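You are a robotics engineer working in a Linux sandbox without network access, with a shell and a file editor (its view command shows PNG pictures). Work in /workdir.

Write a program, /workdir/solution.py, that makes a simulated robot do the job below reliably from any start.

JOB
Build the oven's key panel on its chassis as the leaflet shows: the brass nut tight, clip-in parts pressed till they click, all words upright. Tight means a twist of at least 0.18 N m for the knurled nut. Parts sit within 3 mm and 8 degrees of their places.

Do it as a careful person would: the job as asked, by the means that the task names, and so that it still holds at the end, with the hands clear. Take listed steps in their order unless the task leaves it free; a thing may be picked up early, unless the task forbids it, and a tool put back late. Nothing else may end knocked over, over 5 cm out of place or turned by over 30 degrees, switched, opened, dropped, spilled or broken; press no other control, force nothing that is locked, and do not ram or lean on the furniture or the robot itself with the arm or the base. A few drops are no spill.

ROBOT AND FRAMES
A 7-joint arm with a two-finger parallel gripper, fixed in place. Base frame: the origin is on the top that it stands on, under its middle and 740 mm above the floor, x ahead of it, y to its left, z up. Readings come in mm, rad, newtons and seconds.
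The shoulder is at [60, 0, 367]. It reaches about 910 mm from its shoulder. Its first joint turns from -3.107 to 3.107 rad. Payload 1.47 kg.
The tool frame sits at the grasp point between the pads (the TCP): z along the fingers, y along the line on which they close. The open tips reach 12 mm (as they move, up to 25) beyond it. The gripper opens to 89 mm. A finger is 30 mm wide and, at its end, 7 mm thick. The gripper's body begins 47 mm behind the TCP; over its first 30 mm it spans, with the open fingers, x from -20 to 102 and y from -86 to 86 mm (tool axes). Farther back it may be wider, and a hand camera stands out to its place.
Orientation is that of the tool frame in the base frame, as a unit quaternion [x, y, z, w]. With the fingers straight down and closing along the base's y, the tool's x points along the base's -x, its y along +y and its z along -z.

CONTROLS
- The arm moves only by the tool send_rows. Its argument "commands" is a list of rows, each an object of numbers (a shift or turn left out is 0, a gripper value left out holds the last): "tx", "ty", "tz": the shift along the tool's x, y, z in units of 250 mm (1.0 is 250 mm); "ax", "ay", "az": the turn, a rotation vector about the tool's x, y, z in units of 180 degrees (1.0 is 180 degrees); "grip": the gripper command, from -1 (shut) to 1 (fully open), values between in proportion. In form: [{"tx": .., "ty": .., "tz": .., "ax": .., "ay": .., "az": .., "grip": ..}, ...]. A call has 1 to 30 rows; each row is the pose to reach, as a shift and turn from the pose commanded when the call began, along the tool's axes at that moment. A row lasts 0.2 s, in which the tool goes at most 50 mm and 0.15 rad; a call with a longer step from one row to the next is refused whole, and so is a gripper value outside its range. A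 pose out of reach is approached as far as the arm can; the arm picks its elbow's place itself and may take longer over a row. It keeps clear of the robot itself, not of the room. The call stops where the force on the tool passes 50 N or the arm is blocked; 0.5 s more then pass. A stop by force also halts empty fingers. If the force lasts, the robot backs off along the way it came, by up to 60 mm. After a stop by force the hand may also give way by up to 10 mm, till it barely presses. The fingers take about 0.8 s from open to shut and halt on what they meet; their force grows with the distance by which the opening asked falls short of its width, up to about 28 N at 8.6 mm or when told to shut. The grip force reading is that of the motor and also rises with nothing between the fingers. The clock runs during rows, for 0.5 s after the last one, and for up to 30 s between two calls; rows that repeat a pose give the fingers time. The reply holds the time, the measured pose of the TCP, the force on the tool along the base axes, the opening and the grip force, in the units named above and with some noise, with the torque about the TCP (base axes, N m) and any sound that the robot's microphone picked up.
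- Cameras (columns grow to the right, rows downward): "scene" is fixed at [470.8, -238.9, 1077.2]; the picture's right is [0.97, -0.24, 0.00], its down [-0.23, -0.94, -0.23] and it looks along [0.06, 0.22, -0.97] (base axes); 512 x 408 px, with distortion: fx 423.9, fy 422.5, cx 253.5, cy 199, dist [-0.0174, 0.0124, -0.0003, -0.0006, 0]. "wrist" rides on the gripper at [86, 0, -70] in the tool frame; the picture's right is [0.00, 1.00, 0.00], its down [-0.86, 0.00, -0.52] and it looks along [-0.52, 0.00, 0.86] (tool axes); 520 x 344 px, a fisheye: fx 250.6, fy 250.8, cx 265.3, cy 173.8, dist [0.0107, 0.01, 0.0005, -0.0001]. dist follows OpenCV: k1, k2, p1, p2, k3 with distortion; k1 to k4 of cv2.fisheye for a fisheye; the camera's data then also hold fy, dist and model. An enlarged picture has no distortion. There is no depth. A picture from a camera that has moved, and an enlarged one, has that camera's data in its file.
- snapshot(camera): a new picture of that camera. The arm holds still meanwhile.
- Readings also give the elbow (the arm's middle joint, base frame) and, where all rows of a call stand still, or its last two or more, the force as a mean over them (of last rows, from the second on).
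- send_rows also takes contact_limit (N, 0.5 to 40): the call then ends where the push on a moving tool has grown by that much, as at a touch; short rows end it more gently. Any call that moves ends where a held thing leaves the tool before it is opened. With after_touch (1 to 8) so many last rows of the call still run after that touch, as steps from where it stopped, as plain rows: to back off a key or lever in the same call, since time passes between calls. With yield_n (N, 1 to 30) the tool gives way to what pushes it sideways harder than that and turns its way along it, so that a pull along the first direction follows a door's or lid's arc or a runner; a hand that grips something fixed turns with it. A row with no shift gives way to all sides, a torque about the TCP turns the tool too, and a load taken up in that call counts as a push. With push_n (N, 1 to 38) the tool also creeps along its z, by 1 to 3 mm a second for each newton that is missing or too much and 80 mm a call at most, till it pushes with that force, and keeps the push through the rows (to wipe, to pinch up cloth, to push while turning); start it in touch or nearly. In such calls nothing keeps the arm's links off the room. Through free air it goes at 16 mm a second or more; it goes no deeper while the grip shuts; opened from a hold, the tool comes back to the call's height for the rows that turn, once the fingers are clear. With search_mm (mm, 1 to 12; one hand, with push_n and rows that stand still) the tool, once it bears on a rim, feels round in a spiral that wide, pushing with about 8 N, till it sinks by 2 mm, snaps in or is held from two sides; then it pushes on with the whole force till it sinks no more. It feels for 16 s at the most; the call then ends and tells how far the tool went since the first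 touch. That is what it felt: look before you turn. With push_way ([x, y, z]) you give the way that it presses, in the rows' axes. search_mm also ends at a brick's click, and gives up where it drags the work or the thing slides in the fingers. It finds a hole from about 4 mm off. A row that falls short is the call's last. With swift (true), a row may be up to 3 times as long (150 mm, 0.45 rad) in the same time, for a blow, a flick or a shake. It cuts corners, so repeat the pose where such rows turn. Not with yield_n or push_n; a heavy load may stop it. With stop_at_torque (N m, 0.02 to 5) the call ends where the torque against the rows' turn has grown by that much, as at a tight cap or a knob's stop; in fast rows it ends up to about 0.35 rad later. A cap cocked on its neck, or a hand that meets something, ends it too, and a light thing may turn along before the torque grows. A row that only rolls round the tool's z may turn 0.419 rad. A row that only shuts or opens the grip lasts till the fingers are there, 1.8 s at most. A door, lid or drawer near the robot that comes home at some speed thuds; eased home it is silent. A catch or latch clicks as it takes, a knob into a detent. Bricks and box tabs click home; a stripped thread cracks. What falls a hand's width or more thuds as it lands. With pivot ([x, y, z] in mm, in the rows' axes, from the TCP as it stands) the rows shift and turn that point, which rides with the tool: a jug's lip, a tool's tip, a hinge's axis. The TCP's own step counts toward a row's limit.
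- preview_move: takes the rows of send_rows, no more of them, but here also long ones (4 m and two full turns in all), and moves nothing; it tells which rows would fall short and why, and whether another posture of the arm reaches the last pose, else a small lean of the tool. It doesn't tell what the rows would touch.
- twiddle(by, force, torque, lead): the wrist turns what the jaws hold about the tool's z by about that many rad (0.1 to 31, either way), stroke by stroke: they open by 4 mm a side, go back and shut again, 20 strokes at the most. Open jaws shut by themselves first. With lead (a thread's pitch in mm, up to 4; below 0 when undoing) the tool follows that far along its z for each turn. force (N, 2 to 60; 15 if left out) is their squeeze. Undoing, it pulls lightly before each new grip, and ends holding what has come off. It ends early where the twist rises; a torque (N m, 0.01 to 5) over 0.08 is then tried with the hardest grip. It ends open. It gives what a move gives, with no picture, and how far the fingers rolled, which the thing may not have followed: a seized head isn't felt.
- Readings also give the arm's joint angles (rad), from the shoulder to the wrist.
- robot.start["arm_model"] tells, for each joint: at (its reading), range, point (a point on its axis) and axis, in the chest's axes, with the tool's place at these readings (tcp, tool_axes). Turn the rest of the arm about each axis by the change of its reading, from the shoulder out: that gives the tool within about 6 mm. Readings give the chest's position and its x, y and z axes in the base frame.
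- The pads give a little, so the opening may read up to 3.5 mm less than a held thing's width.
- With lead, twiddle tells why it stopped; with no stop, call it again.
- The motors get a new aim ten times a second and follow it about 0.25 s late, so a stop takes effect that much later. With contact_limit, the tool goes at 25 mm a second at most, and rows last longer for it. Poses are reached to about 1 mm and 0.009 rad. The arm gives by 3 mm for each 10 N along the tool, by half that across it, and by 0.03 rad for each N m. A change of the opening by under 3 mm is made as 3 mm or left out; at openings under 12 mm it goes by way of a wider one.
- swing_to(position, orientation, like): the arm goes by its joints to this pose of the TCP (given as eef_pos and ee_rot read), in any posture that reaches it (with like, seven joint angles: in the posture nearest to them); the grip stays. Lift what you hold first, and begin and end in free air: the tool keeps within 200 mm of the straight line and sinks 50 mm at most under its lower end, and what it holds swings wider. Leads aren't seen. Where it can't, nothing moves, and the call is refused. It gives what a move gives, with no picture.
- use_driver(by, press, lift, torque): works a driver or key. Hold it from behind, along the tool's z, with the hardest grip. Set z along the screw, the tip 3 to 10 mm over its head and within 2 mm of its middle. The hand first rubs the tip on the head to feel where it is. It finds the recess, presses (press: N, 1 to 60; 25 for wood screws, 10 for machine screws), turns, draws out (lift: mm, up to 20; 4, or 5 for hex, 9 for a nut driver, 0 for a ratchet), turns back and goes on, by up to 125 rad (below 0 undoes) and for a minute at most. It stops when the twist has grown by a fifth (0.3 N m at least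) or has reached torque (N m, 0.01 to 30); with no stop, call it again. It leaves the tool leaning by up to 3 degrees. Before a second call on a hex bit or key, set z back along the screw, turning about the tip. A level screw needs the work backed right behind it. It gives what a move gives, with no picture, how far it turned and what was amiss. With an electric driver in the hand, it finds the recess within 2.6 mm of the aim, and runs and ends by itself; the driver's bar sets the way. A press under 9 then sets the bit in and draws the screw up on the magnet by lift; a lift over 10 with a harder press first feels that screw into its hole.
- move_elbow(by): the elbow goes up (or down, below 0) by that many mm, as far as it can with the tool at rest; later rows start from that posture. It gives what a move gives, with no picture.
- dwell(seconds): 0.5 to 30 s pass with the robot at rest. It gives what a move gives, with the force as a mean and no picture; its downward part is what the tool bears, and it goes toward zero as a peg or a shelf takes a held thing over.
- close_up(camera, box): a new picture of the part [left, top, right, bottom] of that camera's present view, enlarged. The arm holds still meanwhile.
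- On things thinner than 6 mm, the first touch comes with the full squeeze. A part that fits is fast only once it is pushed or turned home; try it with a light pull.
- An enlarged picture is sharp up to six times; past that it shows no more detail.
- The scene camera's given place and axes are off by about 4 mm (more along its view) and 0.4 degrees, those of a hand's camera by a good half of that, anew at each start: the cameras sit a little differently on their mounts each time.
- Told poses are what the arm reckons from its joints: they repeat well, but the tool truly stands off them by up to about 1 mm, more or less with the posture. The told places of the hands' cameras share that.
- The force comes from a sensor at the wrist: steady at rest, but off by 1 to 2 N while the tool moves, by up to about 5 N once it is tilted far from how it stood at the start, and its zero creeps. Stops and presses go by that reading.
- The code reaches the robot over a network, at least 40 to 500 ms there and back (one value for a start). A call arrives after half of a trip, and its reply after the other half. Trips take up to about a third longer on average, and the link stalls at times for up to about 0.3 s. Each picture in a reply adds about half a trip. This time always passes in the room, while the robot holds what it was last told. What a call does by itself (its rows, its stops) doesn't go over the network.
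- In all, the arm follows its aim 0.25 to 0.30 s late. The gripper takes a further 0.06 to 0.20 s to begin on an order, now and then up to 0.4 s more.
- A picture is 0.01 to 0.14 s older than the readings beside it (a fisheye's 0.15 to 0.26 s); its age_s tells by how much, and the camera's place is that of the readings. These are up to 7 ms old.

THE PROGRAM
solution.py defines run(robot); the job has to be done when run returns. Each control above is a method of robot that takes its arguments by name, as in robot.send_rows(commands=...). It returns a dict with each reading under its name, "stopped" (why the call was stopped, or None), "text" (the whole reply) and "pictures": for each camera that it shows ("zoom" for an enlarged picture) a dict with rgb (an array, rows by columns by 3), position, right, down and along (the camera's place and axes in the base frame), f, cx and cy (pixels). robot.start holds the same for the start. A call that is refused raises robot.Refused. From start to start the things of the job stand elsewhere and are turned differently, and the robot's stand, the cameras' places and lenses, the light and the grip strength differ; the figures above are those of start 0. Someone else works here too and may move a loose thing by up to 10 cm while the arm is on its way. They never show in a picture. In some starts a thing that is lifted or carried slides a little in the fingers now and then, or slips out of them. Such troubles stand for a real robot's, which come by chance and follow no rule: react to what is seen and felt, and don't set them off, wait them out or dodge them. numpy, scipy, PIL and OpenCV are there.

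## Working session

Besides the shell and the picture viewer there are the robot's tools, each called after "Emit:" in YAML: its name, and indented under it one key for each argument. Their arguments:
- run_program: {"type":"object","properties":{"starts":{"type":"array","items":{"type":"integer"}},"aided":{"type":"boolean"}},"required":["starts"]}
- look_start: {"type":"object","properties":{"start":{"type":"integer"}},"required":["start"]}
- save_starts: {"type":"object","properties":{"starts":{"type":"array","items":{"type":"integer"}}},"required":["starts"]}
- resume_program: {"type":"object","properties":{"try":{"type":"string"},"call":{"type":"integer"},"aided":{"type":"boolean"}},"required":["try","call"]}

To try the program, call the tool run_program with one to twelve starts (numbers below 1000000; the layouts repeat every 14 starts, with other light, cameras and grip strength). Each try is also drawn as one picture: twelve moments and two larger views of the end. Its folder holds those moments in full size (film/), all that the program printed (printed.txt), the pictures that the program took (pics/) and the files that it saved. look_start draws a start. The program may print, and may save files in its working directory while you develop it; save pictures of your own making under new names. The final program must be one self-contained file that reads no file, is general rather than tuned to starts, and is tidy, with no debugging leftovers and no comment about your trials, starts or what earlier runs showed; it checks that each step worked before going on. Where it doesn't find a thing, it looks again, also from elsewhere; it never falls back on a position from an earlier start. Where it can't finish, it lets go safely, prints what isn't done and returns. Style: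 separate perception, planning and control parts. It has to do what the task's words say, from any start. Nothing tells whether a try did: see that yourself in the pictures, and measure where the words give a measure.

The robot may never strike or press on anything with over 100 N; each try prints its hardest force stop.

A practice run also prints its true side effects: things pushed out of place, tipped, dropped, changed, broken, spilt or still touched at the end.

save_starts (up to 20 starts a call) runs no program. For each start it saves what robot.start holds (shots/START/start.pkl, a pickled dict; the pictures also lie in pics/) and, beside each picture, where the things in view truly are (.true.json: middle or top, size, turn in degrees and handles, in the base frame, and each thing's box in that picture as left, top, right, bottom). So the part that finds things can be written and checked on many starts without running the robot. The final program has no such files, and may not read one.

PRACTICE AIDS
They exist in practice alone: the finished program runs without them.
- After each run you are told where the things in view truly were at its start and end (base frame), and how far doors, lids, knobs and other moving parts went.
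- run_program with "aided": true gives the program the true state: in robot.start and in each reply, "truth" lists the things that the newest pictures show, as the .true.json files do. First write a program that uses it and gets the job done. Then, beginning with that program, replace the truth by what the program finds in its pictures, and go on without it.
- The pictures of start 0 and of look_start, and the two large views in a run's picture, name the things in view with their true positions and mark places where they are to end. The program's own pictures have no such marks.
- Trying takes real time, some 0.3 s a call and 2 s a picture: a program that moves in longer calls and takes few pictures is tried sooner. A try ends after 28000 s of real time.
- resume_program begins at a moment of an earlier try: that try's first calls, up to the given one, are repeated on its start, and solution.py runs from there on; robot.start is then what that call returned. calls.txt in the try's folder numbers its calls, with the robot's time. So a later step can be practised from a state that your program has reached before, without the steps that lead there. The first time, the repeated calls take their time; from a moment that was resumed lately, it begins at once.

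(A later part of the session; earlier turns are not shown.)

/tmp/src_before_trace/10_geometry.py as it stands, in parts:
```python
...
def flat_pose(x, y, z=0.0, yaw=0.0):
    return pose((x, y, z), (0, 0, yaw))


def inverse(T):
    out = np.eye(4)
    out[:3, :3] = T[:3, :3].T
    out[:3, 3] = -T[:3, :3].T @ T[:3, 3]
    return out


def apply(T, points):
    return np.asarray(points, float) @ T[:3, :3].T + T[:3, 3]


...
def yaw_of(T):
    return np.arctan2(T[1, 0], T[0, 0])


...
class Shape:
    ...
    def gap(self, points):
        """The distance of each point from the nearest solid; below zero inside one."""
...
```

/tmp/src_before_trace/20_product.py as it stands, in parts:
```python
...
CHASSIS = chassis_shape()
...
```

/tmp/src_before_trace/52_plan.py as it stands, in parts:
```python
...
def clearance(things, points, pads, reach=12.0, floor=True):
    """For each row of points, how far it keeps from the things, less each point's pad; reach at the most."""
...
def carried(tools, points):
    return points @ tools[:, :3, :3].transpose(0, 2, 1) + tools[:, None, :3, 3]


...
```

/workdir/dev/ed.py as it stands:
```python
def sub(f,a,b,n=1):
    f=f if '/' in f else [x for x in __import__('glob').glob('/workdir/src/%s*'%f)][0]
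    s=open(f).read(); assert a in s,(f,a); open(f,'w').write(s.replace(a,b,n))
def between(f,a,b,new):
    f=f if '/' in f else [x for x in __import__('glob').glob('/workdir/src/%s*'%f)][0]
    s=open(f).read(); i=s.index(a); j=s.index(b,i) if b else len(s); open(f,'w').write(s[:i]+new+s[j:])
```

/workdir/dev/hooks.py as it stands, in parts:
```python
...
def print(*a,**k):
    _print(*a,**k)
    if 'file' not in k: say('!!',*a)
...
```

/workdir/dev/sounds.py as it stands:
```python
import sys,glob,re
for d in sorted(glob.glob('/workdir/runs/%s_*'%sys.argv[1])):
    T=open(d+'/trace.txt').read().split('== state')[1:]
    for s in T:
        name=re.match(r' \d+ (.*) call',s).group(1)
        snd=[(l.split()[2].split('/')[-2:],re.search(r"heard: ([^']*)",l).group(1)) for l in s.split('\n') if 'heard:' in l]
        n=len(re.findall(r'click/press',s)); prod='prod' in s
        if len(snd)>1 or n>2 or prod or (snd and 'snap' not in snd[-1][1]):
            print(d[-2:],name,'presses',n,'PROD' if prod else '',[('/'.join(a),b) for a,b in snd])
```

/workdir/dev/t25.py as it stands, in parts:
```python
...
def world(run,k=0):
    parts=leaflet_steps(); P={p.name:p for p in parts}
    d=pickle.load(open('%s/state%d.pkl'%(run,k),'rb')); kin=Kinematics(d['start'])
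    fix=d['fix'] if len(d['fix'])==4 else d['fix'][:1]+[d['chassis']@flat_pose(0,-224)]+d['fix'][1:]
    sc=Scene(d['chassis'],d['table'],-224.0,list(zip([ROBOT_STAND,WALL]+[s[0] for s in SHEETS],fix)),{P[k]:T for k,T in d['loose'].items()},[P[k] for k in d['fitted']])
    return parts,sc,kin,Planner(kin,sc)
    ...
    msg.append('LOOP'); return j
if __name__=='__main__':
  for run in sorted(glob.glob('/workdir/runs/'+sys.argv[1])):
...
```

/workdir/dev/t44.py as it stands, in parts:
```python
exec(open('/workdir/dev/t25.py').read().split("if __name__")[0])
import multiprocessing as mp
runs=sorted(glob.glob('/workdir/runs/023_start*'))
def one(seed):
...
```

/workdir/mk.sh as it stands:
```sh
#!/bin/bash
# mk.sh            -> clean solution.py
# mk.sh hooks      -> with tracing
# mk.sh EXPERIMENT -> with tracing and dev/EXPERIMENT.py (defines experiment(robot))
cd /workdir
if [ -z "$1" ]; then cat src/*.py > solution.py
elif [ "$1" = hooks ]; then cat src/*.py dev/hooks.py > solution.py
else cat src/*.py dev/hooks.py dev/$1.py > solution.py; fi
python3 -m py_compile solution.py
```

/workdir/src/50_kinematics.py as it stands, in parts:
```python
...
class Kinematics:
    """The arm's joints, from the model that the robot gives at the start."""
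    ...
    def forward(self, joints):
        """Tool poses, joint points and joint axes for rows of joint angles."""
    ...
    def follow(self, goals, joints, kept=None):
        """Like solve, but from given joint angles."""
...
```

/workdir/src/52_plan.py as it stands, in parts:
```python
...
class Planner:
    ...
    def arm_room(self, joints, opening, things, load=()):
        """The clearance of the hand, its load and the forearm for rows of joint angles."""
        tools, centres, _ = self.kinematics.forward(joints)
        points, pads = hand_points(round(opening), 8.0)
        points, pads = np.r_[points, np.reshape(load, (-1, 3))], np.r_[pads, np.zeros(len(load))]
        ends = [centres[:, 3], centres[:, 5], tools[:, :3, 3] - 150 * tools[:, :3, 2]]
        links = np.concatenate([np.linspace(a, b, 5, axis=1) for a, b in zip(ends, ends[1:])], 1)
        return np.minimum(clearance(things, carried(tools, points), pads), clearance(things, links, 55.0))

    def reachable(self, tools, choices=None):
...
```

```bash
cd /workdir && export OMP_NUM_THREADS=1 && python3 - <<'E'
exec(open('dev/ed.py').read())
sub('52','''        """The clearance of the hand, its load and the forearm for rows of joint angles."""''','''        """The clearance of the hand, its load and the links for rows of joint angles; the elbow gets more room."""''')
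sub('52','''        ends = [centres[:, 3], centres[:, 5], tools[:, :3, 3] - 150 * tools[:, :3, 2]]
        links = np.concatenate([np.linspace(a, b, 5, axis=1) for a, b in zip(ends, ends[1:])], 1)
        return np.minimum(clearance(things, carried(tools, points), pads), clearance(things, links, 55.0))
''','''        shoulder, elbow, wrist = centres[:, 1], centres[:, 3], centres[:, 5]
        ends = [(shoulder + 2 * elbow) / 3, elbow, wrist, tools[:, :3, 3] - 150 * tools[:, :3, 2]]
        links = np.concatenate([np.linspace(a, b, 5, axis=1) for a, b in zip(ends, ends[1:])], 1)
        radii = np.interp(np.arange(15), (0, 5, 9), (70, 85, 55))
        return np.minimum(clearance(things, carried(tools, points), pads), clearance(things, links, radii))
''')
E
cat > dev/t56.py <<'E'
import sys; A=sys.argv[1:]; sys.argv=['x']
src=open('/workdir/dev/t44.py').read().split("if __name__")[0].replace('import multiprocessing as mp','')
exec(open('/workdir/dev/t25.py').read().split("if __name__")[0]); exec(src.split('\n',1)[1])
import collections
C=collections.Counter()
def trace(self,path,joints):
    rows=[joints]
    for k,goal in enumerate(path):
        (a,),(w,)=self.follow(goal[None],rows[-1][None])
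        if not w or np.abs(a-rows[-1]).max()>0.6:
            lim=np.nonzero(~((a>self.limits[:,0]+0.08)&(a<self.limits[:,1]-0.08)))[0]
            C[('lim',tuple(lim)) if len(lim) else ('jump',int(np.argmax(np.abs(a-rows[-1])))) if w else 'reach']+=1
            if C.total()<4: print(k,len(path),rows[0],rows[-1],a)
            return None
        rows.append(a)
    C['ok']+=1
    return np.array(rows[1:])
Kinematics.trace=trace
for s in eval(A[0]): C.clear(); print(one(s)); print(C)
E
python3 dev/t56.py '[0,16]'
```

```text
Traceback (most recent call last):
  File "/workdir/dev/t56.py", line 3, in <module>
    exec(open('/workdir/dev/t25.py').read().split("if __name__")[0]); exec(src.split('\n',1)[1])
                                                                           ~~~~~~~~~~~~~~~~~^^^
IndexError: list index out of range
```

```bash
cd /workdir && export OMP_NUM_THREADS=1 && python3 - <<'E'
s=open('dev/t56.py').read().split('\n')
s[1]="src=open('/workdir/dev/t44.py').read().rsplit('if __name__',1)[0]"
s[2]="exec(src)"
open('dev/t56.py','w').write('\n'.join(s))
E
python3 dev/t56.py '[0,16]'
```

```text
2 31 [ 0.04  1.   -0.    1.5  -0.18  0.3  -2.82] [-0.02  0.98  0.07  1.46 -0.18  0.41 -2.93] [-0.06  1.    0.12  1.4  -0.19  0.51 -3.03]
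39 46 [ 0.04  1.   -0.    1.5  -0.18  0.3  -2.82] [ 0.16  1.57  0.61  0.76  1.28 -1.13 -1.13] [ 0.25  1.5   0.3   0.84  1.56 -1.09 -0.99]
4 33 [ 0.04  1.   -0.    1.5  -0.18  0.3  -2.82] [-0.05  0.92  0.07  1.59 -0.19  0.34 -2.94] [-0.09  0.93  0.13  1.53 -0.2   0.44 -3.04]
0 56 STOP key [770.  26.] up [-0.  1.  0.] 22s | I c6.8 p-20 1.0s spot 15.7s p62 second NO PATH 5.0s | D c1.4 p-0 0.2s 14 rows 202mm top 50 q2 -0.1 q4 0.1 0.1s
Counter({('lim', (np.int64(6),)): 72, 'reach': 68, ('lim', (np.int64(4),)): 4, 'ok': 2})
5 42 [ 0.58  0.31 -0.09  2.71  2.63  0.15  0.34] [ 0.11  0.35  0.3   2.54  2.02 -0.03  0.83] [-0.11  0.28  0.49  2.66  1.26 -0.05  1.56]
5 65 [ 0.58  0.31 -0.09  2.71  2.63  0.15  0.34] [ 0.11  0.35  0.3   2.54  2.02 -0.03  0.83] [-0.11  0.28  0.49  2.66  1.26 -0.05  1.56]
16 60 yellow cap [310. 105.] up [0. 1. 0.] 29s | I c9.3 p-15 1.0s spot 21.3s p62 second NO PATH 6.1s | D c1.9 p-0 0.2s 25 rows 163mm top 60 q2 0.5 q4 -0.6 0.1s
Counter({('lim', (np.int64(4),)): 29, ('jump', 4): 25, ('jump', 6): 25, ('lim', (np.int64(5),)): 22, 'ok': 13, 'reach': 8, ('lim', (np.int64(6),)): 4, ('jump', 2): 4, ('lim', (np.int64(3),)): 3, ('jump', 0): 2})
```

```bash
cd /workdir && ./mk.sh e14 && awk 'length>120' src/*.py | head
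```

```text
(no output)
```

Emit:
run_program:
  starts: [24,25,38,1]

```text
start 24: the program ran to its end; ended at 1433 s after 625 calls; force stops 0; side effects: none; picture: runs/032_start24/film.png
truly, at the start (base frame, mm): scale ring middle [598.0, 277.0, 4.0], turned 169.0 degrees; coil spring middle [668.0, 341.0, 7.0], turned -51.0 degrees; coil spring middle [694.0, 114.0, 7.0], turned -144.0 degrees; display board middle [637.0, 52.0, 8.0], turned 119.0 degrees; display cover middle [893.0, 62.0, 10.0], turned 99.0 degrees; switch board middle [837.0, 214.0, 6.0], turned -106.0 degrees; key frame middle [718.0, 177.0, 9.0], turned 171.0 degrees; thaw key cap middle [219.0, 109.0, 8.0], turned -179.0 degrees; power key cap middle [221.0, 232.0, 8.0], turned -72.0 degrees; timer key cap middle [401.0, 55.0, 8.0], turned -101.0 degrees; minus key cap middle [371.0, 159.0, 8.0], turned 55.0 degrees; plate key cap middle [236.0, 184.0, 8.0], turned -9.0 degrees; plus key cap middle [281.0, 103.0, 8.0], turned -13.0 degrees; round beeper middle [764.0, 95.0, 7.0], turned -163.0 degrees; knurled nut middle [324.0, 241.0, 5.0], turned -59.0 degrees; timer knob middle [150.0, 252.0, 11.0], turned 9.0 degrees
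truly, at the end (base frame, mm): scale ring middle [500.0, 177.0, 28.0], turned -75.0 degrees; display cover middle [500.0, 35.0, 34.0], turned 0.0 degrees; key frame middle [500.0, 103.0, 33.0], turned 0.0 degrees; thaw key cap middle [526.0, 88.0, 44.0], turned 0.0 degrees; power key cap middle [500.0, 88.0, 44.0], turned -180.0 degrees; timer key cap middle [474.0, 88.0, 44.0], turned -180.0 degrees; minus key cap middle [526.0, 117.0, 44.0], turned 0.0 degrees; plate key cap middle [500.0, 117.0, 44.0], turned 0.0 degrees; plus key cap middle [474.0, 117.0, 44.0], turned -180.0 degrees; round beeper middle [534.0, 151.0, 31.0], turned -72.0 degrees; timer knob middle [500.0, 177.0, 43.0], turned 129.0 degrees; stop key cap middle [525.0, 218.0, 33.0], turned 180.0 degrees; start key cap middle [475.0, 218.0, 33.0], turned -180.0 degrees; open button middle [500.0, 251.0, 33.0], turned -180.0 degrees; leaflet middle [618.0, -168.0, 133.0], turned 179.0 degrees

start 25: the program ran to its end; ended at 1446 s after 627 calls; force stops 0; side effects: none; picture: runs/032_start25/film.png
truly, at the start (base frame, mm): scale ring middle [853.0, -190.0, 4.0], turned 0.0 degrees; coil spring middle [224.0, -150.0, 7.0], turned -128.0 degrees; coil spring middle [189.0, -288.0, 7.0], turned 120.0 degrees; display board middle [91.0, -253.0, 8.0], turned -109.0 degrees; display cover middle [272.0, -92.0, 10.0], turned -171.0 degrees; switch board middle [418.0, -373.0, 6.0], turned 82.0 degrees; key frame middle [267.0, -211.0, 9.0], turned -175.0 degrees; thaw key cap middle [784.0, -299.0, 8.0], turned -22.0 degrees; power key cap middle [700.0, -266.0, 8.0], turned -84.0 degrees; timer key cap middle [469.0, -24.0, 8.0], turned -151.0 degrees; minus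 key cap middle [664.0, -53.0, 8.0], turned 83.0 degrees; plate key cap middle [529.0, -132.0, 8.0], turned 89.0 degrees; plus key cap middle [703.0, -159.0, 8.0], turned -92.0 degrees; round beeper middle [672.0, -329.0, 7.0], turned 57.0 degrees; knurled nut middle [791.0, -248.0, 5.0], turned -97.0 degrees; timer knob middle [584.0, -163.0, 11.0], turned -135.0 degrees
truly, at the end (base frame, mm): scale ring middle [450.0, -227.0, 28.0], turned 27.0 degrees; display cover middle [450.0, -85.0, 34.0], turned 0.0 degrees; key frame middle [450.0, -153.0, 33.0], turned 0.0 degrees; thaw key cap middle [424.0, -138.0, 44.0], turned 0.0 degrees; power key cap middle [450.0, -139.0, 44.0], turned 0.0 degrees; timer key cap middle [476.0, -138.0, 44.0], turned -180.0 degrees; minus key cap middle [424.0, -168.0, 44.0], turned 180.0 degrees; plate key cap middle [450.0, -168.0, 44.0], turned 0.0 degrees; plus key cap middle [476.0, -167.0, 44.0], turned 0.0 degrees; round beeper middle [416.0, -201.0, 31.0], turned -8.0 degrees; timer knob middle [450.0, -227.0, 43.0], turned 135.0 degrees; stop key cap middle [425.0, -268.0, 33.0], turned 0.0 degrees; start key cap middle [475.0, -268.0, 33.0], turned 0.0 degrees; open button middle [450.0, -301.0, 33.0], turned 0.0 degrees; leaflet middle [419.0, 142.0, 133.0], turned 5.0 degrees
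white cap: its print can't be read

start 38: the program ran to its end; ended at 1349 s after 639 calls; force stops 0; side effects: none; picture: runs/032_start38/film.png
truly, at the start (base frame, mm): scale ring middle [598.0, 277.0, 4.0], turned 169.0 degrees; coil spring middle [668.0, 341.0, 7.0], turned -51.0 degrees; coil spring middle [694.0, 114.0, 7.0], turned -144.0 degrees; display board middle [637.0, 52.0, 8.0], turned 119.0 degrees; display cover middle [893.0, 62.0, 10.0], turned 99.0 degrees; switch board middle [837.0, 214.0, 6.0], turned -106.0 degrees; key frame middle [718.0, 177.0, 9.0], turned 171.0 degrees; thaw key cap middle [219.0, 109.0, 8.0], turned -179.0 degrees; power key cap middle [221.0, 232.0, 8.0], turned -72.0 degrees; timer key cap middle [401.0, 55.0, 8.0], turned -101.0 degrees; minus key cap middle [371.0, 159.0, 8.0], turned 55.0 degrees; plate key cap middle [236.0, 184.0, 8.0], turned -9.0 degrees; plus key cap middle [281.0, 103.0, 8.0], turned -13.0 degrees; round beeper middle [764.0, 95.0, 7.0], turned -163.0 degrees; knurled nut middle [324.0, 241.0, 5.0], turned -59.0 degrees; timer knob middle [150.0, 252.0, 11.0], turned 9.0 degrees
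truly, at the end (base frame, mm): scale ring middle [500.0, 177.0, 28.0], turned -19.0 degrees; display cover middle [500.0, 35.0, 34.0], turned 0.0 degrees; key frame middle [500.0, 103.0, 33.0], turned -180.0 degrees; thaw key cap middle [526.0, 88.0, 44.0], turned 0.0 degrees; power key cap middle [500.0, 88.0, 44.0], turned -180.0 degrees; timer key cap middle [474.0, 88.0, 44.0], turned -180.0 degrees; minus key cap middle [526.0, 117.0, 44.0], turned 1.0 degrees; plate key cap middle [500.0, 117.0, 44.0], turned 0.0 degrees; plus key cap middle [474.0, 117.0, 44.0], turned -180.0 degrees; round beeper middle [534.0, 151.0, 31.0], turned -2.0 degrees; timer knob middle [500.0, 177.0, 43.0], turned -157.0 degrees; stop key cap middle [525.0, 218.0, 33.0], turned -180.0 degrees; start key cap middle [475.0, 218.0, 33.0], turned -180.0 degrees; open button middle [500.0, 251.0, 33.0], turned -180.0 degrees; leaflet middle [617.0, -171.0, 133.0], turned 180.0 degrees

start 1: the program ran to its end; ended at 1420 s after 638 calls; force stops 0; side effects: none; picture: runs/032_start1/film.png
truly, at the start (base frame, mm): scale ring middle [690.0, 50.0, 4.0], turned -49.0 degrees; coil spring middle [497.0, -34.0, 7.0], turned 55.0 degrees; coil spring middle [358.0, 26.0, 7.0], turned 109.0 degrees; display board middle [350.0, 145.0, 8.0], turned -58.0 degrees; display cover middle [148.0, 371.0, 10.0], turned 85.0 degrees; switch board middle [185.0, 196.0, 6.0], turned -120.0 degrees; key frame middle [261.0, 29.0, 9.0], turned -175.0 degrees; thaw key cap middle [630.0, 275.0, 8.0], turned 90.0 degrees; power key cap middle [412.0, -74.0, 8.0], turned -112.0 degrees; timer key cap middle [599.0, 107.0, 8.0], turned -108.0 degrees; minus key cap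 middle [688.0, -18.0, 8.0], turned 156.0 degrees; plate key cap middle [539.0, 98.0, 8.0], turned -33.0 degrees; plus key cap middle [740.0, 288.0, 8.0], turned -169.0 degrees; round beeper middle [248.0, 175.0, 7.0], turned -82.0 degrees; knurled nut middle [788.0, 257.0, 5.0], turned 88.0 degrees; timer knob middle [783.0, 73.0, 11.0], turned 60.0 degrees
truly, at the end (base frame, mm): scale ring middle [450.0, 73.0, 28.0], turned 35.0 degrees; display cover middle [450.0, 215.0, 34.0], turned 180.0 degrees; key frame middle [450.0, 147.0, 33.0], turned 0.0 degrees; thaw key cap middle [424.0, 162.0, 44.0], turned 0.0 degrees; power key cap middle [450.0, 162.0, 44.0], turned 0.0 degrees; timer key cap middle [476.0, 162.0, 44.0], turned 0.0 degrees; minus key cap middle [424.0, 133.0, 44.0], turned 180.0 degrees; plate key cap middle [450.0, 133.0, 44.0], turned 0.0 degrees; plus key cap middle [476.0, 133.0, 44.0], turned 180.0 degrees; round beeper middle [416.0, 99.0, 31.0], turned 67.0 degrees; timer knob middle [450.0, 73.0, 43.0], turned 135.0 degrees; stop key cap middle [425.0, 32.0, 33.0], turned 0.0 degrees; start key cap middle [475.0, 32.0, 33.0], turned 0.0 degrees; open button middle [450.0, -1.0, 33.0], turned 0.0 degrees; leaflet middle [465.0, 432.0, 133.0], turned -3.0 degrees
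```

```bash
cd /workdir; grep -c "leant" runs/032*/trace.txt; grep -n "blocked\|!!\|REFUSED\|carry None" runs/032*/trace.txt | cut -c1-260; python3 dev/sounds.py 032; grep -c FAR runs/032*/trace.txt
```

```text
runs/032_start1/trace.txt:0
runs/032_start24/trace.txt:1
runs/032_start25/trace.txt:0
runs/032_start38/trace.txt:1
runs/032_start1/trace.txt:71:  carry None [ 1.92  0.68 -0.68  2.48 -0.03  0.78  2.54]
runs/032_start1/trace.txt:73:  carry None [ 2.08  0.41 -0.9   2.53 -0.2   0.98  2.59]
runs/032_start1/trace.txt:75:!! TRIAL beeper the place is out of reach
runs/032_start1/trace.txt:77:  carry None [ 2.21  0.06 -1.05  2.51 -0.43  1.28  2.73]
runs/032_start1/trace.txt:78:  carry None [ 2.21  0.06 -1.05  2.51 -0.43  1.28  2.73]
runs/032_start1/trace.txt:126:  carry None [ 0.96  0.29  0.04  2.74 -0.05  0.46  0.01]
runs/032_start1/trace.txt:517:  carry None [ 1.78  0.6  -0.11  2.33 -1.14  0.79  2.82]
runs/032_start1/trace.txt:519:  carry None [ 1.76  0.35 -0.08  2.42 -1.04  0.9   2.65]
runs/032_start1/trace.txt:521:!! TRIAL display cover the place is out of reach
runs/032_start1/trace.txt:523:  carry None [ 1.75  0.12 -0.04  2.45 -0.94  1.02  2.47]
runs/032_start1/trace.txt:524:  carry None [ 1.75  0.12 -0.04  2.45 -0.94  1.02  2.47]
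runs/032_start1/trace.txt:525:344 REFUSED travel/swing swing_to was refused: it found no way there; nothing moved
runs/032_start1/trace.txt:526:345 REFUSED travel/swing swing_to was refused: it found no way there; nothing moved
runs/032_start1/trace.txt:528:347 REFUSED travel/swing swing_to was refused: it found no way there; nothing moved
runs/032_start1/trace.txt:581:  carry None [ 0.17  0.96  0.09  1.58  1.12  0.78 -2.26]
runs/032_start1/trace.txt:583:  carry None [ 0.2   0.78  0.05  1.67  1.09  0.85 -2.17]
runs/032_start1/trace.txt:585:!! TRIAL blue cap the place is out of reach
runs/032_start1/trace.txt:829:  carry None [ 0.06  0.98  0.1   1.53  1.03  0.84 -2.26]
runs/032_start1/trace.txt:831:  carry None [ 0.08  0.81  0.07  1.61  1.    0.91 -2.17]
runs/032_start1/trace.txt:833:!! TRIAL START key the place is out of reach
runs/032_start1/trace.txt:911:  carry None [-0.51  0.64  0.66  2.51 -0.25  0.92 -2.65]
runs/032_start1/trace.txt:913:  carry None [-0.67  0.36  0.89  2.57 -0.04  1.1  -2.77]
runs/032_start1/trace.txt:915:!! TRIAL OPEN key the place is out of reach
runs/032_start1/trace.txt:917:  carry None [-0.77 -0.02  1.03  2.55  0.23  1.38 -2.99]
runs/032_start1/trace.txt:918:  carry None [-0.77 -0.02  1.03  2.55  0.23  1.38 -2.99]
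runs/032_start1/trace.txt:964:  carry None [ 0.33  1.29 -0.07  0.98 -0.93  0.93  1.96]
runs/032_start1/trace.txt:966:  carry None [ 0.33  1.1  -0.07  1.11 -0.91  0.97  1.91]
runs/032_start1/trace.txt:968:!! TRIAL timer knob the place is out of reach
runs/032_start24/trace.txt:359:  carry None [ 1.17  0.61 -0.08  2.24 -0.77  0.94  2.81]
runs/032_start24/trace.txt:361:  carry None [ 1.17  0.39 -0.07  2.3  -0.71  1.07  2.7 ]
runs/032_start24/trace.txt:363:!! TRIAL knurled nut the place is out of reach
runs/032_start24/trace.txt:546:  carry None [-0.44  0.63  0.66  2.53 -0.24  0.9  -2.65]
runs/032_start24/trace.txt:548:  carry None [-0.61  0.34  0.9   2.59 -0.02  1.09 -2.77]
runs/032_start24/trace.txt:550:!! TRIAL blue cap the place is out of reach
runs/032_start24/trace.txt:552:  carry None [-0.7  -0.06  1.04  2.57  0.26  1.38 -3.  ]
runs/032_start24/trace.txt:553:  carry None [-0.7  -0.06  1.04  2.57  0.26  1.38 -3.  ]
runs/032_start24/trace.txt:735:  carry None [-0.57  0.71  0.67  2.38 -0.2   0.96 -2.6 ]
runs/032_start24/trace.txt:737:  carry None [-0.71  0.47  0.86  2.43 -0.04  1.13 -2.66]
runs/032_start24/trace.txt:739:!! TRIAL black cap the place is out of reach
runs/032_start24/trace.txt:787:  carry None [-0.1   0.67  0.68  2.5  -0.09  0.83 -2.58]
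runs/032_start24/trace.txt:789:  carry None [-0.28  0.4   0.92  2.56  0.09  1.03 -2.65]
runs/032_start24/trace.txt:791:!! TRIAL START key the place is out of reach
runs/032_start24/trace.txt:793:  carry None [-0.44  0.02  1.11  2.54  0.37  1.32 -2.83]
runs/032_start24/trace.txt:794:  carry None [-0.44  0.02  1.11  2.54  0.37  1.32 -2.83]
runs/032_start24/trace.txt:950:  carry None [ 0.11  0.73  0.69  2.4  -0.07  0.86 -2.51]
runs/032_start24/trace.txt:952:  carry None [ 0.03  0.63  0.76  2.27 -0.03  1.09 -2.54]
runs/032_start24/trace.txt:954:!! TRIAL timer knob the place is out of reach
runs/032_start25/trace.txt:264:  carry None [ 0.35  0.67 -0.68  2.47  0.18  0.89  2.6 ]
runs/032_start25/trace.txt:266:  carry None [ 0.51  0.41 -0.9   2.52 -0.01  1.08  2.68]
runs/032_start25/trace.txt:268:!! TRIAL left spring the place is out of reach
runs/032_start25/trace.txt:471:  carry None [-0.9   0.69  0.65  2.35 -0.71  1.18 -2.89]
runs/032_start25/trace.txt:473:  carry None [-1.    0.44  0.81  2.42 -0.53  1.29 -3.03]
runs/032_start25/trace.txt:475:!! TRIAL display cover the place is out of reach
runs/032_start25/trace.txt:477:  carry None [-1.48  0.37  1.33  2.41 -0.48  1.51 -3.06]
runs/032_start25/trace.txt:478:  carry None [-1.48  0.37  1.33  2.41 -0.48  1.51 -3.06]
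runs/032_start25/trace.txt:479:315 REFUSED travel/swing swing_to was refused: it found no way there; nothing moved
runs/032_start25/trace.txt:480:316 REFUSED travel/swing swing_to was refused: it found no way there; nothing moved
runs/032_start25/trace.txt:482:318 REFUSED travel/swing swing_to was refused: it found no way there; nothing moved
runs/032_start25/trace.txt:652:!! white cap: its print can't be read
runs/032_start25/trace.txt:822:  carry None [-0.67  1.11  0.04  1.28  0.9   1.05 -2.24]
runs/032_start25/trace.txt:824:  carry None [-0.67  0.94  0.03  1.36  0.87  1.11 -2.17]
runs/032_start25/trace.txt:826:!! TRIAL START key the place is out of reach
runs/032_start25/trace.txt:933:  carry None [-0.6   0.94  0.04  1.6   0.83  1.07 -2.47]
runs/032_start25/trace.txt:935:  carry None [-0.6   0.76  0.04  1.67  0.8   1.15 -2.39]
runs/032_start25/trace.txt:937:!! TRIAL timer knob the place is out of reach
runs/032_start38/trace.txt:345:  carry None [ 1.17  0.62 -0.08  2.23 -0.76  0.94  2.81]
runs/032_start38/trace.txt:347:  carry None [ 1.17  0.39 -0.07  2.3  -0.71  1.07  2.7 ]
runs/032_start38/trace.txt:349:!! TRIAL knurled nut the place is out of reach
runs/032_start38/trace.txt:478:  carry None [ 0.29  1.62 -0.69  0.83  0.05  0.01  0.88]
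runs/032_start38/trace.txt:480:  carry None [ 0.35  1.37 -0.62  1.08  0.02 -0.01  0.78]
runs/032_start38/trace.txt:482:313 REFUSED travel/swing swing_to was refused: it found no way there; nothing moved
runs/032_start38/trace.txt:799:  carry None [-0.11  0.67  0.69  2.5  -0.09  0.83 -2.57]
runs/032_start38/trace.txt:801:  carry None [-0.27  0.39  0.9   2.56  0.11  1.03 -2.66]
runs/032_start38/trace.txt:803:!! TRIAL START key the place is out of reach
runs/032_start38/trace.txt:805:  carry None [-0.41  0.01  1.07  2.53  0.37  1.33 -2.84]
runs/032_start38/trace.txt:806:  carry None [-0.41  0.01  1.07  2.53  0.37  1.33 -2.84]
runs/032_start38/trace.txt:962:  carry None [ 0.11  0.73  0.69  2.4  -0.07  0.86 -2.52]
runs/032_start38/trace.txt:964:  carry None [ 0.03  0.63  0.76  2.27 -0.02  1.09 -2.55]
runs/032_start38/trace.txt:966:!! TRIAL timer knob the place is out of reach
t1 display cover presses 3  [('click/press', 'snap')]
24 display cover presses 3  [('click/press', 'snap')]
25 display cover presses 3  [('click/press', 'snap')]
38 display cover presses 3  [('click/press', 'snap')]
runs/032_start1/trace.txt:11
runs/032_start24/trace.txt:11
runs/032_start25/trace.txt:10
runs/032_start38/trace.txt:11
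```

View /workdir/runs/032_start25/film.png

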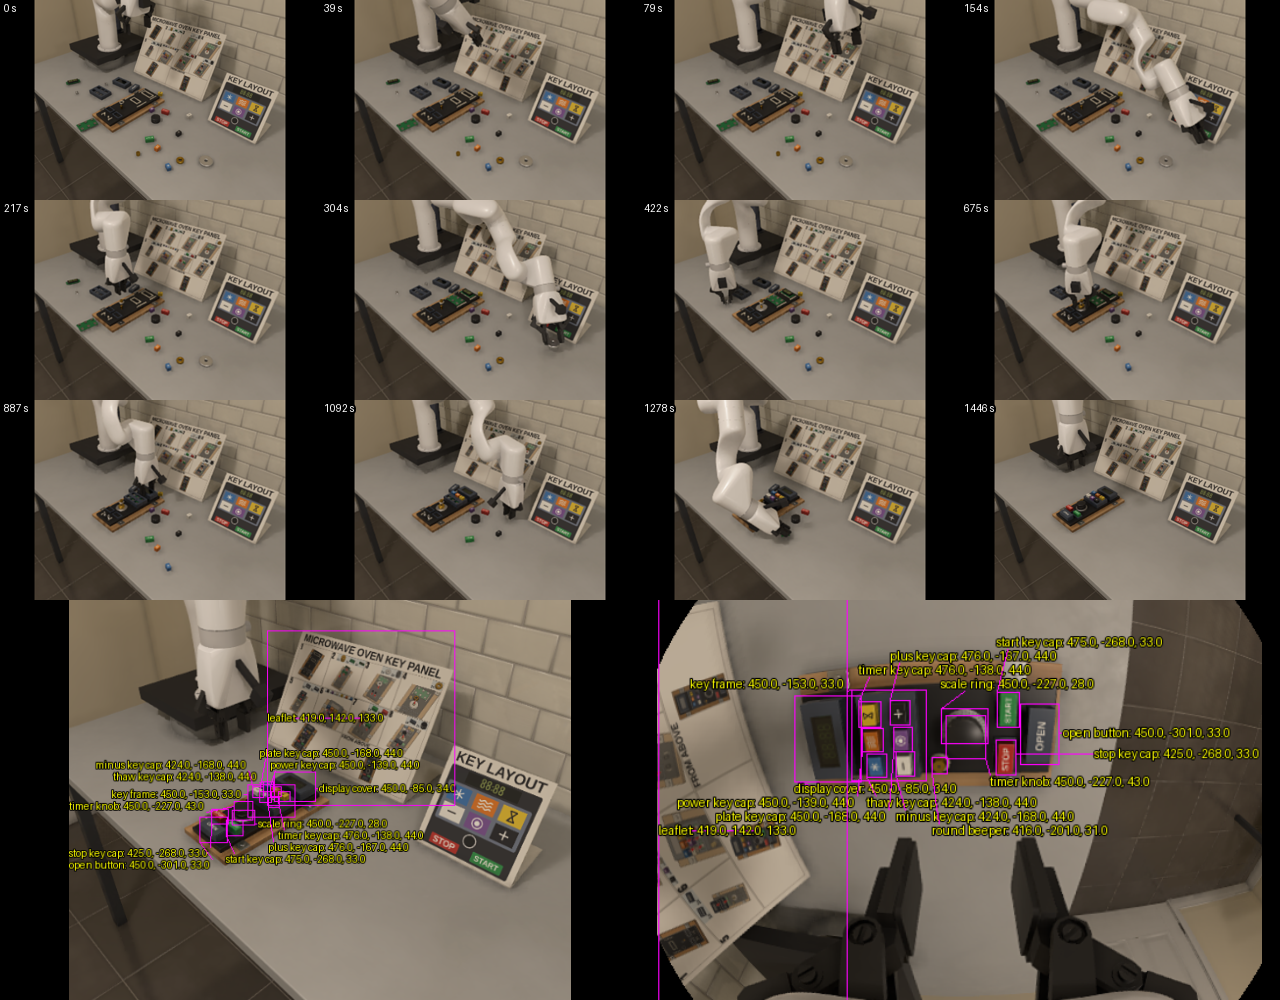

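```bash
cd /workdir && for s in 24 38; do grep -n "leant" -B8 -A4 runs/032_start$s/trace.txt | cut -c1-330; echo; done; grep -c "heard: snap" runs/032*/trace.txt; sed -n 640,665p runs/032_start25/trace.txt | cut -c1-220
```

```text
487-  sight display cover  q 0.82 True [0.36 1.28] 0.1 at [878.2   17.61   0.  ]
488-  twist 0 pitch 45 (84, 84) at [878.2   17.61   0.  ]
489-grasp display cover direct False cost 11.7 open 89.0 [-0.49  1.29  0.65  1.3   0.    0.1  -0.96]
490-316 send_rows take/close_on t=803.5 p=[879.1, 19.0, 21.7] F=[-1.1, 1.0, 0.3] T=[-0.14, -0.08, -0.15] o=88.8 g=0 
491-317 send_rows take/close_on t=805.6 p=[879.3, 18.6, 22.2] F=[-0.8, 1.0, 0.4] T=[-0.15, -0.04, -0.14] o=84.0 g=28 
492-318 send_rows take/close_on t=806.8 p=[879.2, 18.7, 36.9] F=[-1.3, 1.0, -0.1] T=[-0.14, -0.11, -0.17] o=84.0 g=28 
493-  carry (12, '219 mm', 'top 30') [-0.27  1.57  0.62  0.77 -0.02  0.28 -0.93]
494-319 send_rows set_down/carry t=811.3 p=[665.0, 63.3, 52.2] F=[-0.8, 1.4, -0.3] T=[-0.15, -0.08, -0.16] o=84.0 g=28 
495:320 send_rows set_down/feel t=815.7 p=[665.9, 63.4, 22.7] F=[-0.9, 0.8, 1.1] T=[-0.1, -0.04, -0.13] o=84.0 g=27 STOP ['the forearm leant on something, up to 5 N']
496-  >> touch [165.96  26.82 -23.58] [-0.1 -0.6  1.4] ['snap']
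497-321 send_rows persist/set_down t=817.3 p=[665.2, 62.8, 22.7] F=[-1.1, 1.5, -0.1] T=[-0.17, -0.11, -0.18] o=88.8 g=0 
498-322 send_rows persist/set_down t=819.0 p=[637.8, 18.4, 75.6] F=[-0.8, 1.4, 0.2] T=[-0.19, -0.06, -0.16] o=88.8 g=0 
499-323 send_rows persist/take t=821.1 p=[638.0, 18.1, 75.1] F=[-0.9, 1.2, 0.0] T=[-0.15, -0.08, -0.15] o=54.0 g=0 

549-  sight blue cap  q 0.87 True [ 0.67 -0.84] 0.1 at [883.93  65.15   0.  ]
550-  twist 0 pitch 45 (14, 14) at [883.93  65.15   0.  ]
551-grasp blue cap direct False cost 11.2 open 24 [-0.44  1.27  0.65  1.3   0.    0.12 -0.96]
552-359 send_rows take/close_on t=846.5 p=[878.9, 62.9, 30.2] F=[-0.9, 0.4, 0.4] T=[-0.08, 0.01, -0.09] o=22.8 g=0 
553-360 send_rows take/close_on t=848.0 p=[878.9, 62.2, 30.0] F=[-0.9, 0.1, 0.6] T=[-0.07, 0.02, -0.07] o=14.1 g=28 
554-361 send_rows take/close_on t=849.1 p=[879.2, 61.4, 45.0] F=[-1.1, 0.0, 0.4] T=[-0.06, -0.02, -0.08] o=14.1 g=28 
555-  carry (12, '216 mm', 'top 30') [-0.21  1.55  0.61  0.76 -0.01  0.3  -0.93]
556-362 send_rows set_down/carry t=853.2 p=[663.0, 56.1, 59.6] F=[-1.1, 0.1, 0.5] T=[-0.09, -0.03, -0.1] o=14.1 g=28 
557:363 send_rows set_down/feel t=857.6 p=[663.1, 55.3, 29.6] F=[-1.1, 0.0, 1.5] T=[-0.1, -0.04, -0.11] o=14.1 g=28 STOP ['the forearm leant on something, up to 5 N']
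558-  >> touch [139.3  -27.18 -36.42] [ 0.  -0.1  1. ] ['snap']
559-364 send_rows persist/set_down t=858.7 p=[663.0, 55.4, 29.5] F=[-1.0, 0.1, 0.5] T=[-0.09, -0.02, -0.09] o=22.8 g=0 
560-365 send_rows persist/set_down t=859.9 p=[638.5, 9.2, 82.6] F=[-1.1, 0.0, 0.4] T=[-0.06, -0.03, -0.09] o=22.8 g=0 
561-366 swing_to  travel/swing t=861.6 p=[638.4, 9.3, 223.1] F=[-1.1, 0.3, 0.5] T=[-0.1, -0.02, -0.11] o=22.8 g=0 

runs/032_start1/trace.txt:15
runs/032_start24/trace.txt:15
runs/032_start25/trace.txt:15
runs/032_start38/trace.txt:15
  >> press 2 [-0.67 -0.07 -0.11] [ 1.4 -0.4  0.4] ['snap']
418 send_rows insert/let_go t=1038.5 p=[480.7, -138.0, 71.6] F=[-1.0, 0.2, -0.6] T=[-0.03, -0.17, -0.01] o=18.1 g=0 
419 send_rows insert/let_go t=1040.4 p=[480.9, -138.0, 117.0] F=[-0.9, 0.2, -1.1] T=[-0.03, -0.16, -0.01] o=18.1 g=0 
420 close_up #81 insert/confirm yellow cap
  done 0.83 0.71 [-0.4   0.22  0.28] [0.04 0.02 0.3 ]
421 send_rows insert/confirm t=1042.0 p=[480.6, -138.1, 147.0] F=[-0.9, 0.0, -1.0] T=[0.0, -0.16, -0.02] o=18.1 g=0 
== trial white cap
== state 12 white cap call 421
422 swing_to  travel/swing t=1044.6 p=[665.8, -51.1, 109.7] F=[-1.5, -0.2, -0.7] T=[0.01, -0.22, -0.01] o=18.1 g=0 
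423 send_rows persist/take t=1046.3 p=[666.2, -50.6, 62.0] F=[-1.0, 0.1, -0.6] T=[-0.01, -0.16, -0.01] o=23.9 g=0 
424 close_up #82 take/sight white cap
  sight white cap  q 0.59 False [-0.78 -1.96] -0.1 at [665.14 -52.58  -0.03]
!! white cap: its print can't be read
425 send_rows persist/withdraw t=1048.7 p=[665.0, -50.4, 136.6] F=[-1.4, 0.3, -0.8] T=[-0.05, -0.21, -0.03] o=23.9 g=0 
426 send_rows look_for/look_for t=1050.6 p=[665.9, -50.4, 136.7] F=[-1.2, 0.2, -0.7] T=[-0.04, -0.19, -0.02] o=88.8 g=0 
427 swing_to  travel/swing t=1054.9 p=[666.1, -87.9, 128.1] F=[-1.0, 0.0, -0.8] T=[0.0, -0.17, -0.02] o=88.8 g=0 
428 dwell     go/rest t=1056.2 p=[666.0, -87.9, 128.1] F=[-1.1, 0.1, -0.9] T=[0.0, -0.18, -0.03] o=88.8 g=0 
429 close_up #83 look_for/hunt white cap
430 swing_to  travel/swing t=1059.4 p=[703.8, -50.6, 127.8] F=[-1.1, -0.3, -0.8] T=[0.04, -0.15, -0.02] o=88.8 g=0 
431 dwell     go/rest t=1060.8 p=[703.9, -50.6, 127.9] F=[-1.1, -0.2, -0.8] T=[0.03, -0.16, -0.02] o=88.8 g=0 
432 close_up #84 look_for/hunt white cap
433 swing_to  travel/swing t=1064.0 p=[666.3, -13.1, 188.0] F=[-1.2, -0.2, -0.7] T=[0.01, -0.19, 0.01] o=88.8 g=0 
434 swing_to  travel/swing t=1065.2 p=[665.7, -13.1, 128.3] F=[-1.3, 0.3, -1.2] T=[-0.04, -0.19, -0.01] o=88.8 g=0 
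435 dwell     go/rest t=1066.6 p=[665.9, -13.2, 128.2] F=[-0.9, -0.1, -0.7] T=[-0.01, -0.16, 0.01] o=88.8 g=0 
436 close_up #85 look_for/hunt white cap
437 swing_to  travel/swing t=1072.7 p=[632.2, -67.1, 187.7] F=[-0.9, 0.0, -0.8] T=[0.0, -0.16, -0.02] o=88.8 g=0 
```

```bash
cd /workdir && export OMP_NUM_THREADS=1 && grep -n "def leaflet_shape" -A14 src/20_product.py; cat > dev/t57.py <<'E'
import sys; sys.argv=['x']
exec(open('/workdir/dev/t25.py').read().split("if __name__")[0])
for run,k,j0,p0,p1 in (('032_start24',8,[-0.27,1.57,0.62,0.77,-0.02,0.28,-0.93],None,(665.9,63.4,22.7)),('032_start38',9,[-0.21,1.55,0.61,0.76,-0.01,0.3,-0.93],None,(663.1,55.3,29.6))):
    parts,sc,kin,pl=world('/workdir/runs/'+run,k)
    print([ (T[:3,3],np.degrees(yaw_of(T))) for s,T in sc.fixtures])
    j=np.array(j0); T0=kin.forward(j[None])[0][0]
    back=np.array([637.8-665.2,18.4-62.8,75.6-22.7]) if k==8 else np.array([638.5-663,9.2-55.4,82.6-29.5])
    yaw1=np.arctan2(-back[1],-back[0]); yaw0=np.arctan2(T0[1,2],T0[0,2]); print(np.degrees([yaw0,yaw1]))
    path=[]
    for s in np.linspace(0,1,14):
        T=flat_pose(0,0,0,(yaw1-yaw0)*s)@T0; T[:3,3]=T0[:3,3]*(1-s)+s*np.array(p1); path.append(T)
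    A=kin.trace(np.array(path),j); print(A[-1]); tools,c,ax=kin.forward(A[-1:]); print(c[0])
    e,w=c[0,3],c[0,5]
    for s,T in sc.fixtures+[(CHASSIS,sc.chassis)]: print(s.gap(apply(inverse(T),np.linspace(e,w,8))), s.gap(apply(inverse(T),np.linspace(c[0,4]-ax[0,4]*(ax[0,4]@(c[0,4]-e)),w,8))))
    print('fore axis',ax[0,4],'elbow axis',ax[0,3],'elbow off', np.linalg.norm(np.cross(ax[0,4],c[0,4]-e)))
E
python3 dev/t57.py
```

```text
208:def leaflet_shape():
209-    """A leaning sheet's frame has its origin in the middle of its foot and y up the sheet."""
210-    shape = Shape().rim((421, 298), 0, 1, (0, 149), step=12).block((421, 298), -100, 0, (0, 149))
211-    for x, y0 in ((-202, 8), (-101, 95), (1, 8), (103, 95), (204, 8)):
212-        shape.edge((x, y0, 0), (x, 270, 0), UP, (1, 0, 0), step=15, weight=0.5)
213-    return shape.rim((34, 67), 0, 1, (104, 46), step=6)
214-
215-
216-def card_shape():
217-    shape = Shape().rim((201, 201), 0, 1, (0, 100), step=12).block((201, 201), -100, 0, (0, 100))
218-    return shape.rim((178, 160), 0, 1, (0, 88), step=10).rim((164, 76), 0, 1, (0, 99), step=10, weight=0.5)
219-
220-
221-CHASSIS = chassis_shape()
222-SHEET_LEAN = pose(turn=(np.radians(60), 0, 0))
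[(array([0., 0., 0.]), np.float64(0.0)), (array([500.37, 361.45,  24.  ]), np.float64(-179.91486998055458)), (array([633.22, -62.82,   0.8 ]), np.float64(176.7373706185887)), (array([ 227.98, -136.18,    0.76]), np.float64(-178.30646293030793))]
[29.58 58.32]
[-0.87  1.29  0.85  1.87 -0.21  0.13 -1.35]
[[  60.     -0.02  366.9 ]
 [  60.     -0.02  366.9 ]
 [ 242.41 -214.52  448.03]
 [ 278.79 -196.17  414.86]
 [ 505.28  -55.21  186.55]
 [ 505.28  -55.21  186.55]
 [ 610.36  -26.52  128.86]]
[221.86 234.7  251.54 271.8  294.91 320.37 347.75 373.97] [298.84 300.84 306.21 314.81 326.41 340.78 357.64 373.97]
[132.71 152.8  172.89 192.98 213.07 233.16 253.25 273.34] [ 86.23 112.96 139.69 166.42 193.15 219.88 246.61 273.34]
[206.84 162.7  123.27  94.6   85.7   87.66  90.37  93.08] [183.41 139.18  99.44  72.08  70.42  77.97  85.53  93.08]
[243.11 215.36 191.49 177.71 177.56 191.07 212.59 236.79] [247.01 216.17 192.96 180.34 180.56 193.57 214.68 236.79]
[470.75 424.69 378.48 333.29 289.73 248.68 210.55 172.88] [480.55 433.88 387.77 342.43 298.24 255.7  214.   172.88]
fore axis [ 0.48  0.55 -0.69] elbow axis [0.37 0.58 0.72] elbow off 77.45684481672701
[(array([0., 0., 0.]), np.float64(0.0)), (array([500.13, 362.51,  24.  ]), np.float64(179.8412498703266)), (array([634.08, -63.76,  -0.49]), np.float64(176.72543704030798)), (array([ 228.65, -136.1 ,    1.39]), np.float64(-178.26918905816734))]
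[32.59 62.06]
[-0.9   1.28  0.87  1.85 -0.2   0.22 -1.44]
[[  59.9    -0.02  367.  ]
 [  59.9    -0.02  367.  ]
 [ 234.97 -219.88  449.92]
 [ 272.49 -202.22  417.66]
 [ 511.31  -70.18  196.61]
 [ 511.31  -70.18  196.61]
 [ 613.42  -38.42  135.38]]
[221.34 235.3  253.37 274.89 299.27 325.98 354.59 382.2 ] [298.23 301.3  307.84 317.68 330.58 346.25 364.4  382.2 ]
[124.64 143.59 162.55 181.51 200.47 219.43 238.38 257.34] [ 75.94 101.86 127.77 153.68 179.6  205.51 231.43 257.34]
[214.79 169.47 127.83  94.84  81.36  82.76  84.94  87.11] [194.28 149.21 107.57  75.29  65.69  72.71  79.91  87.11]
[244.98 217.26 192.63 177.31 175.51 187.62 209.95 235.65] [251.52 219.78 195.27 180.96 179.31 190.65 212.06 235.65]
[477.75 432.34 387.11 342.81 300.36 260.68 223.9  187.39] [490.48 444.23 398.62 353.9  310.45 268.8  227.92 187.39]
fore axis [ 0.52  0.53 -0.67] elbow axis [0.37 0.57 0.74] elbow off 77.47955523488051
```

```bash
cd /workdir && export OMP_NUM_THREADS=1 && python3 - <<'E'
exec(open('dev/ed.py').read())
sub('52','''        """The clearance of the hand, its load and the links for rows of joint angles; the elbow gets more room."""
        tools, centres, _ = self.kinematics.forward(joints)''','''        """The clearance of the hand, its load and the arm's links for rows of joint angles."""
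        tools, centres, axes = self.kinematics.forward(joints)''')
sub('52','''        ends = [(shoulder + 2 * elbow) / 3, elbow, wrist, tools[:, :3, 3] - 150 * tools[:, :3, 2]]
        links = np.concatenate([np.linspace(a, b, 5, axis=1) for a, b in zip(ends, ends[1:])], 1)
        radii = np.interp(np.arange(15), (0, 5, 9), (70, 85, 55))
''','''        forearm = wrist + axes[:, 4] * ((elbow - wrist) * axes[:, 4]).sum(1, keepdims=True)
        spans = ((shoulder + 2 * elbow) / 3, elbow), (forearm, wrist), (wrist, apply(tools[0], (0, 0, 0)))
        links = np.concatenate([np.linspace(a, b, count, axis=1) for a, b, count in (
            ((shoulder + 2 * elbow) / 3, elbow, 3), (forearm, wrist, 8),
            (wrist, tools[:, :3, 3] - 150 * tools[:, :3, 2], 5))], 1)
        radii = np.interp(np.arange(16), (0, 2, 11, 13), (70, 80, 80, 55))
''')
sub('52','''        spans = ((shoulder + 2 * elbow) / 3, elbow), (forearm, wrist), (wrist, apply(tools[0], (0, 0, 0)))
''','')
E
(python3 dev/t48.py 'range(0,40)' > /tmp/a.txt 2>&1 & python3 dev/t48.py 'range(40,80)'  > /tmp/b.txt 2>&1; wait); cat /tmp/a.txt /tmp/b.txt | grep -B1 "FAIL\|room" | cut -c1-330
```

```text
9 flip [500. 137.] 
     FAIL switch board at [886. -87.] r 830 yaw 138 (to radial -36) chassis 284 sheets 55 stand 704 1s
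--
11  [450.  63.] 
     FAIL purple cap at [142. -26.] r 86 yaw 104 (to radial -58) chassis 229 sheets 333 stand 23 4s
--
56  [500. 113.] 
     room 0.15 beeper at [140. -30.] r 86 yaw 158 (to radial -2) chassis 283 sheets 372 stand 23 8s
```

```bash
cd /workdir && export OMP_NUM_THREADS=1 && cp src/52_plan.py /tmp/52_new.py && sed -i 's/(70, 80, 80, 55))/(55, 55, 55, 55))/' src/52_plan.py && python3 dev/t48.py '[9,11,56]'; cp /tmp/52_new.py src/52_plan.py; (python3 dev/t25.py '025_start8[2-9]' > /tmp/a.txt 2>&1 & (python3 dev/t25.py '025_start9*';python3 dev/t25.py '025_start75'; python3 dev/t25.py '028_*'; python3 dev/t25.py '024_start7[7-9]') > /tmp/b.txt 2>&1; wait); cat /tmp/a.txt /tmp/b.txt | cut -c1-300
```

```text
9 flip [500. 137.] 
     FAIL switch board at [886. -87.] r 830 yaw 138 (to radial -36) chassis 284 sheets 55 stand 704 1s
11  [450.  63.] 
     FAIL purple cap at [142. -26.] r 86 yaw 104 (to radial -58) chassis 229 sheets 333 stand 23 4s
56  [500. 113.] 
     room 0.15 beeper at [140. -30.] r 86 yaw 158 (to radial -2) chassis 283 sheets 372 stand 23 8s
start82
   beeper [151.  31.] | I c17.1 p53 6.2s spot 5.8s p53 second NO PATH 2.2s | D c0.5 p0 0.2s 17 rows 117mm top 40 q2 0.3 q4 -0.4 0.1s
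start83
start84
start85
   switch board [186. 197.] | I c14.8 p-20 0.9s spot 2.9s p-20 second 9 rows 107mm top 85 q2 -0.1 q4 0.2 0.4s | D c0.2 p0 0.1s 11 rows 181mm top 40 q2 -0.1 q4 0.2 0.1s
start86
start87
   display board [169. -27.] | I c16.3 p-20 1.2s spot 8.5s p-20 second NO PATH 3.9s | D c1.4 p0 0.1s 30 rows 412mm top 45 q2 -0.4 q4 0.5 0.1s
start88
   switch board [178. 184.] | I c17.2 p-20 1.5s spot 5.3s p-20 second NO PATH 1.1s | D c0.3 p0 0.1s 15 rows 222mm top 45 q2 -0.2 q4 0.2 0.1s
start89
   right spring [ 155. -139.] | I c12.2 p-20 0.7s spot 3.3s p-20 second 20 rows 392mm top 85 q2 0.2 q4 -0.2 0.6s | D c0.2 p0 0.2s 8 rows 122mm top 45 q2 0.0 q4 -0.0 0.0s
   OPEN key [157.  39.] | I c17.7 p53 1.9s spot 14.0s p53 second NO PATH 6.5s | D c1.1 p0 0.1s 11 rows 190mm top 50 q2 0.0 q4 -0.0 0.1s
start90
start91
start92
start75
   right spring [ 155. -138.] | I c12.2 p-20 0.7s spot 3.4s p-20 second 20 rows 392mm top 85 q2 0.2 q4 -0.2 0.6s | D c0.2 p0 0.2s 11 rows 122mm top 45 q2 0.2 q4 -0.2 0.1s
   OPEN key [157.  40.] | I c17.7 p53 2.0s spot 14.2s p53 second NO PATH 6.6s | D c1.1 p0 0.1s 11 rows 190mm top 50 q2 0.0 q4 -0.0 0.1s
start24
   display cover [892.  64.] | I c17.7 p53 1.2s spot 4.7s p53 second NO PATH 1.0s | D c0.6 p0 0.2s 25 rows 167mm top 50 q2 -0.6 q4 0.6 0.2s
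start38
start77
start78
start79
```

```bash
cd /workdir && export OMP_NUM_THREADS=1 && time python3 dev/t44.py 'range(0,100)' > /tmp/c.txt 2>&1; grep -c . /tmp/c.txt; grep "NO \|LOOP" /tmp/c.txt | cut -c1-330
```

```text
100
0 56 STOP key [770.  26.] up [-0.  1.  0.] 16s | I c6.8 p-20 0.7s spot 11.8s p62 second NO PATH 3.7s | D c1.4 p-0 0.2s 14 rows 202mm top 50 q2 -0.1 q4 0.1 0.1s
16 60 yellow cap [310. 105.] up [0. 1. 0.] 21s | I c9.3 p-15 0.7s spot 15.8s p62 second NO PATH 4.6s | D c1.9 p-0 0.1s 25 rows 163mm top 60 q2 0.5 q4 -0.6 0.1s
35 68 orange cap [300.  79.] up [0. 1. 0.] 8s | I c9.6 p55 0.6s spot 5.1s p-22 second NO PATH 2.6s | D c1.9 p-0 0.1s 10 rows 123mm top 60 q2 0.1 q4 -0.1 0.1s
40 60 yellow cap [724. -15.] up [ 0. -1.  0.] 16s | I c7.4 p-15 0.7s spot 11.8s p62 second NO PATH 3.3s | D c2.4 p-0 0.1s 9 rows 128mm top 60 q2 -0.0 q4 0.0 0.1s
54 62 key frame [366.  -6.] up [-0. -0. -1.] 19s | I c30.0 p-25 0.5s spot 11.5s p62 second NO PATH 4.3s | I c4.8 p-20 1.5s spot 0.5s p62 18 rows 64mm top 74 q2 0.2 q4 0.9 0.1s | D c0.7 p-0 0.1s 25 rows 204mm top 45 q2 -0.5 q4 0.5 0.2s
75 59 black cap [320. 144.] up [-0.  1.  0.] 20s | I c7.6 p-15 0.7s spot 17.1s p62 second NO PATH 1.9s | D c2.2 p0 0.1s 12 rows 181mm top 60 q2 0.1 q4 -0.1 0.1s
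85 57 black cap [615.  13.] up [-0.  1.  0.] 17s | I c7.3 p-15 0.8s spot 12.0s p62 second NO PATH 4.0s | D c2.4 p0 0.1s 13 rows 221mm top 60 q2 0.0 q4 -0.0 0.1s
89 61 OPEN key [604.  63.] up [-0.  0. -1.] 16s | I c29.5 p-25 0.9s spot 1.1s p62 38 rows 46mm top 52 q2 1.3 q4 -0.6 0.2s | I c4.9 p-25 0.9s spot 10.1s p62 second NO PATH 2.9s | D c1.6 p-0 0.2s 13 rows 239mm top 50 q2 -0.2 q4 0.2 0.1s
real	4m35.426s
user	9m5.497s
sys	0m0.676s
```

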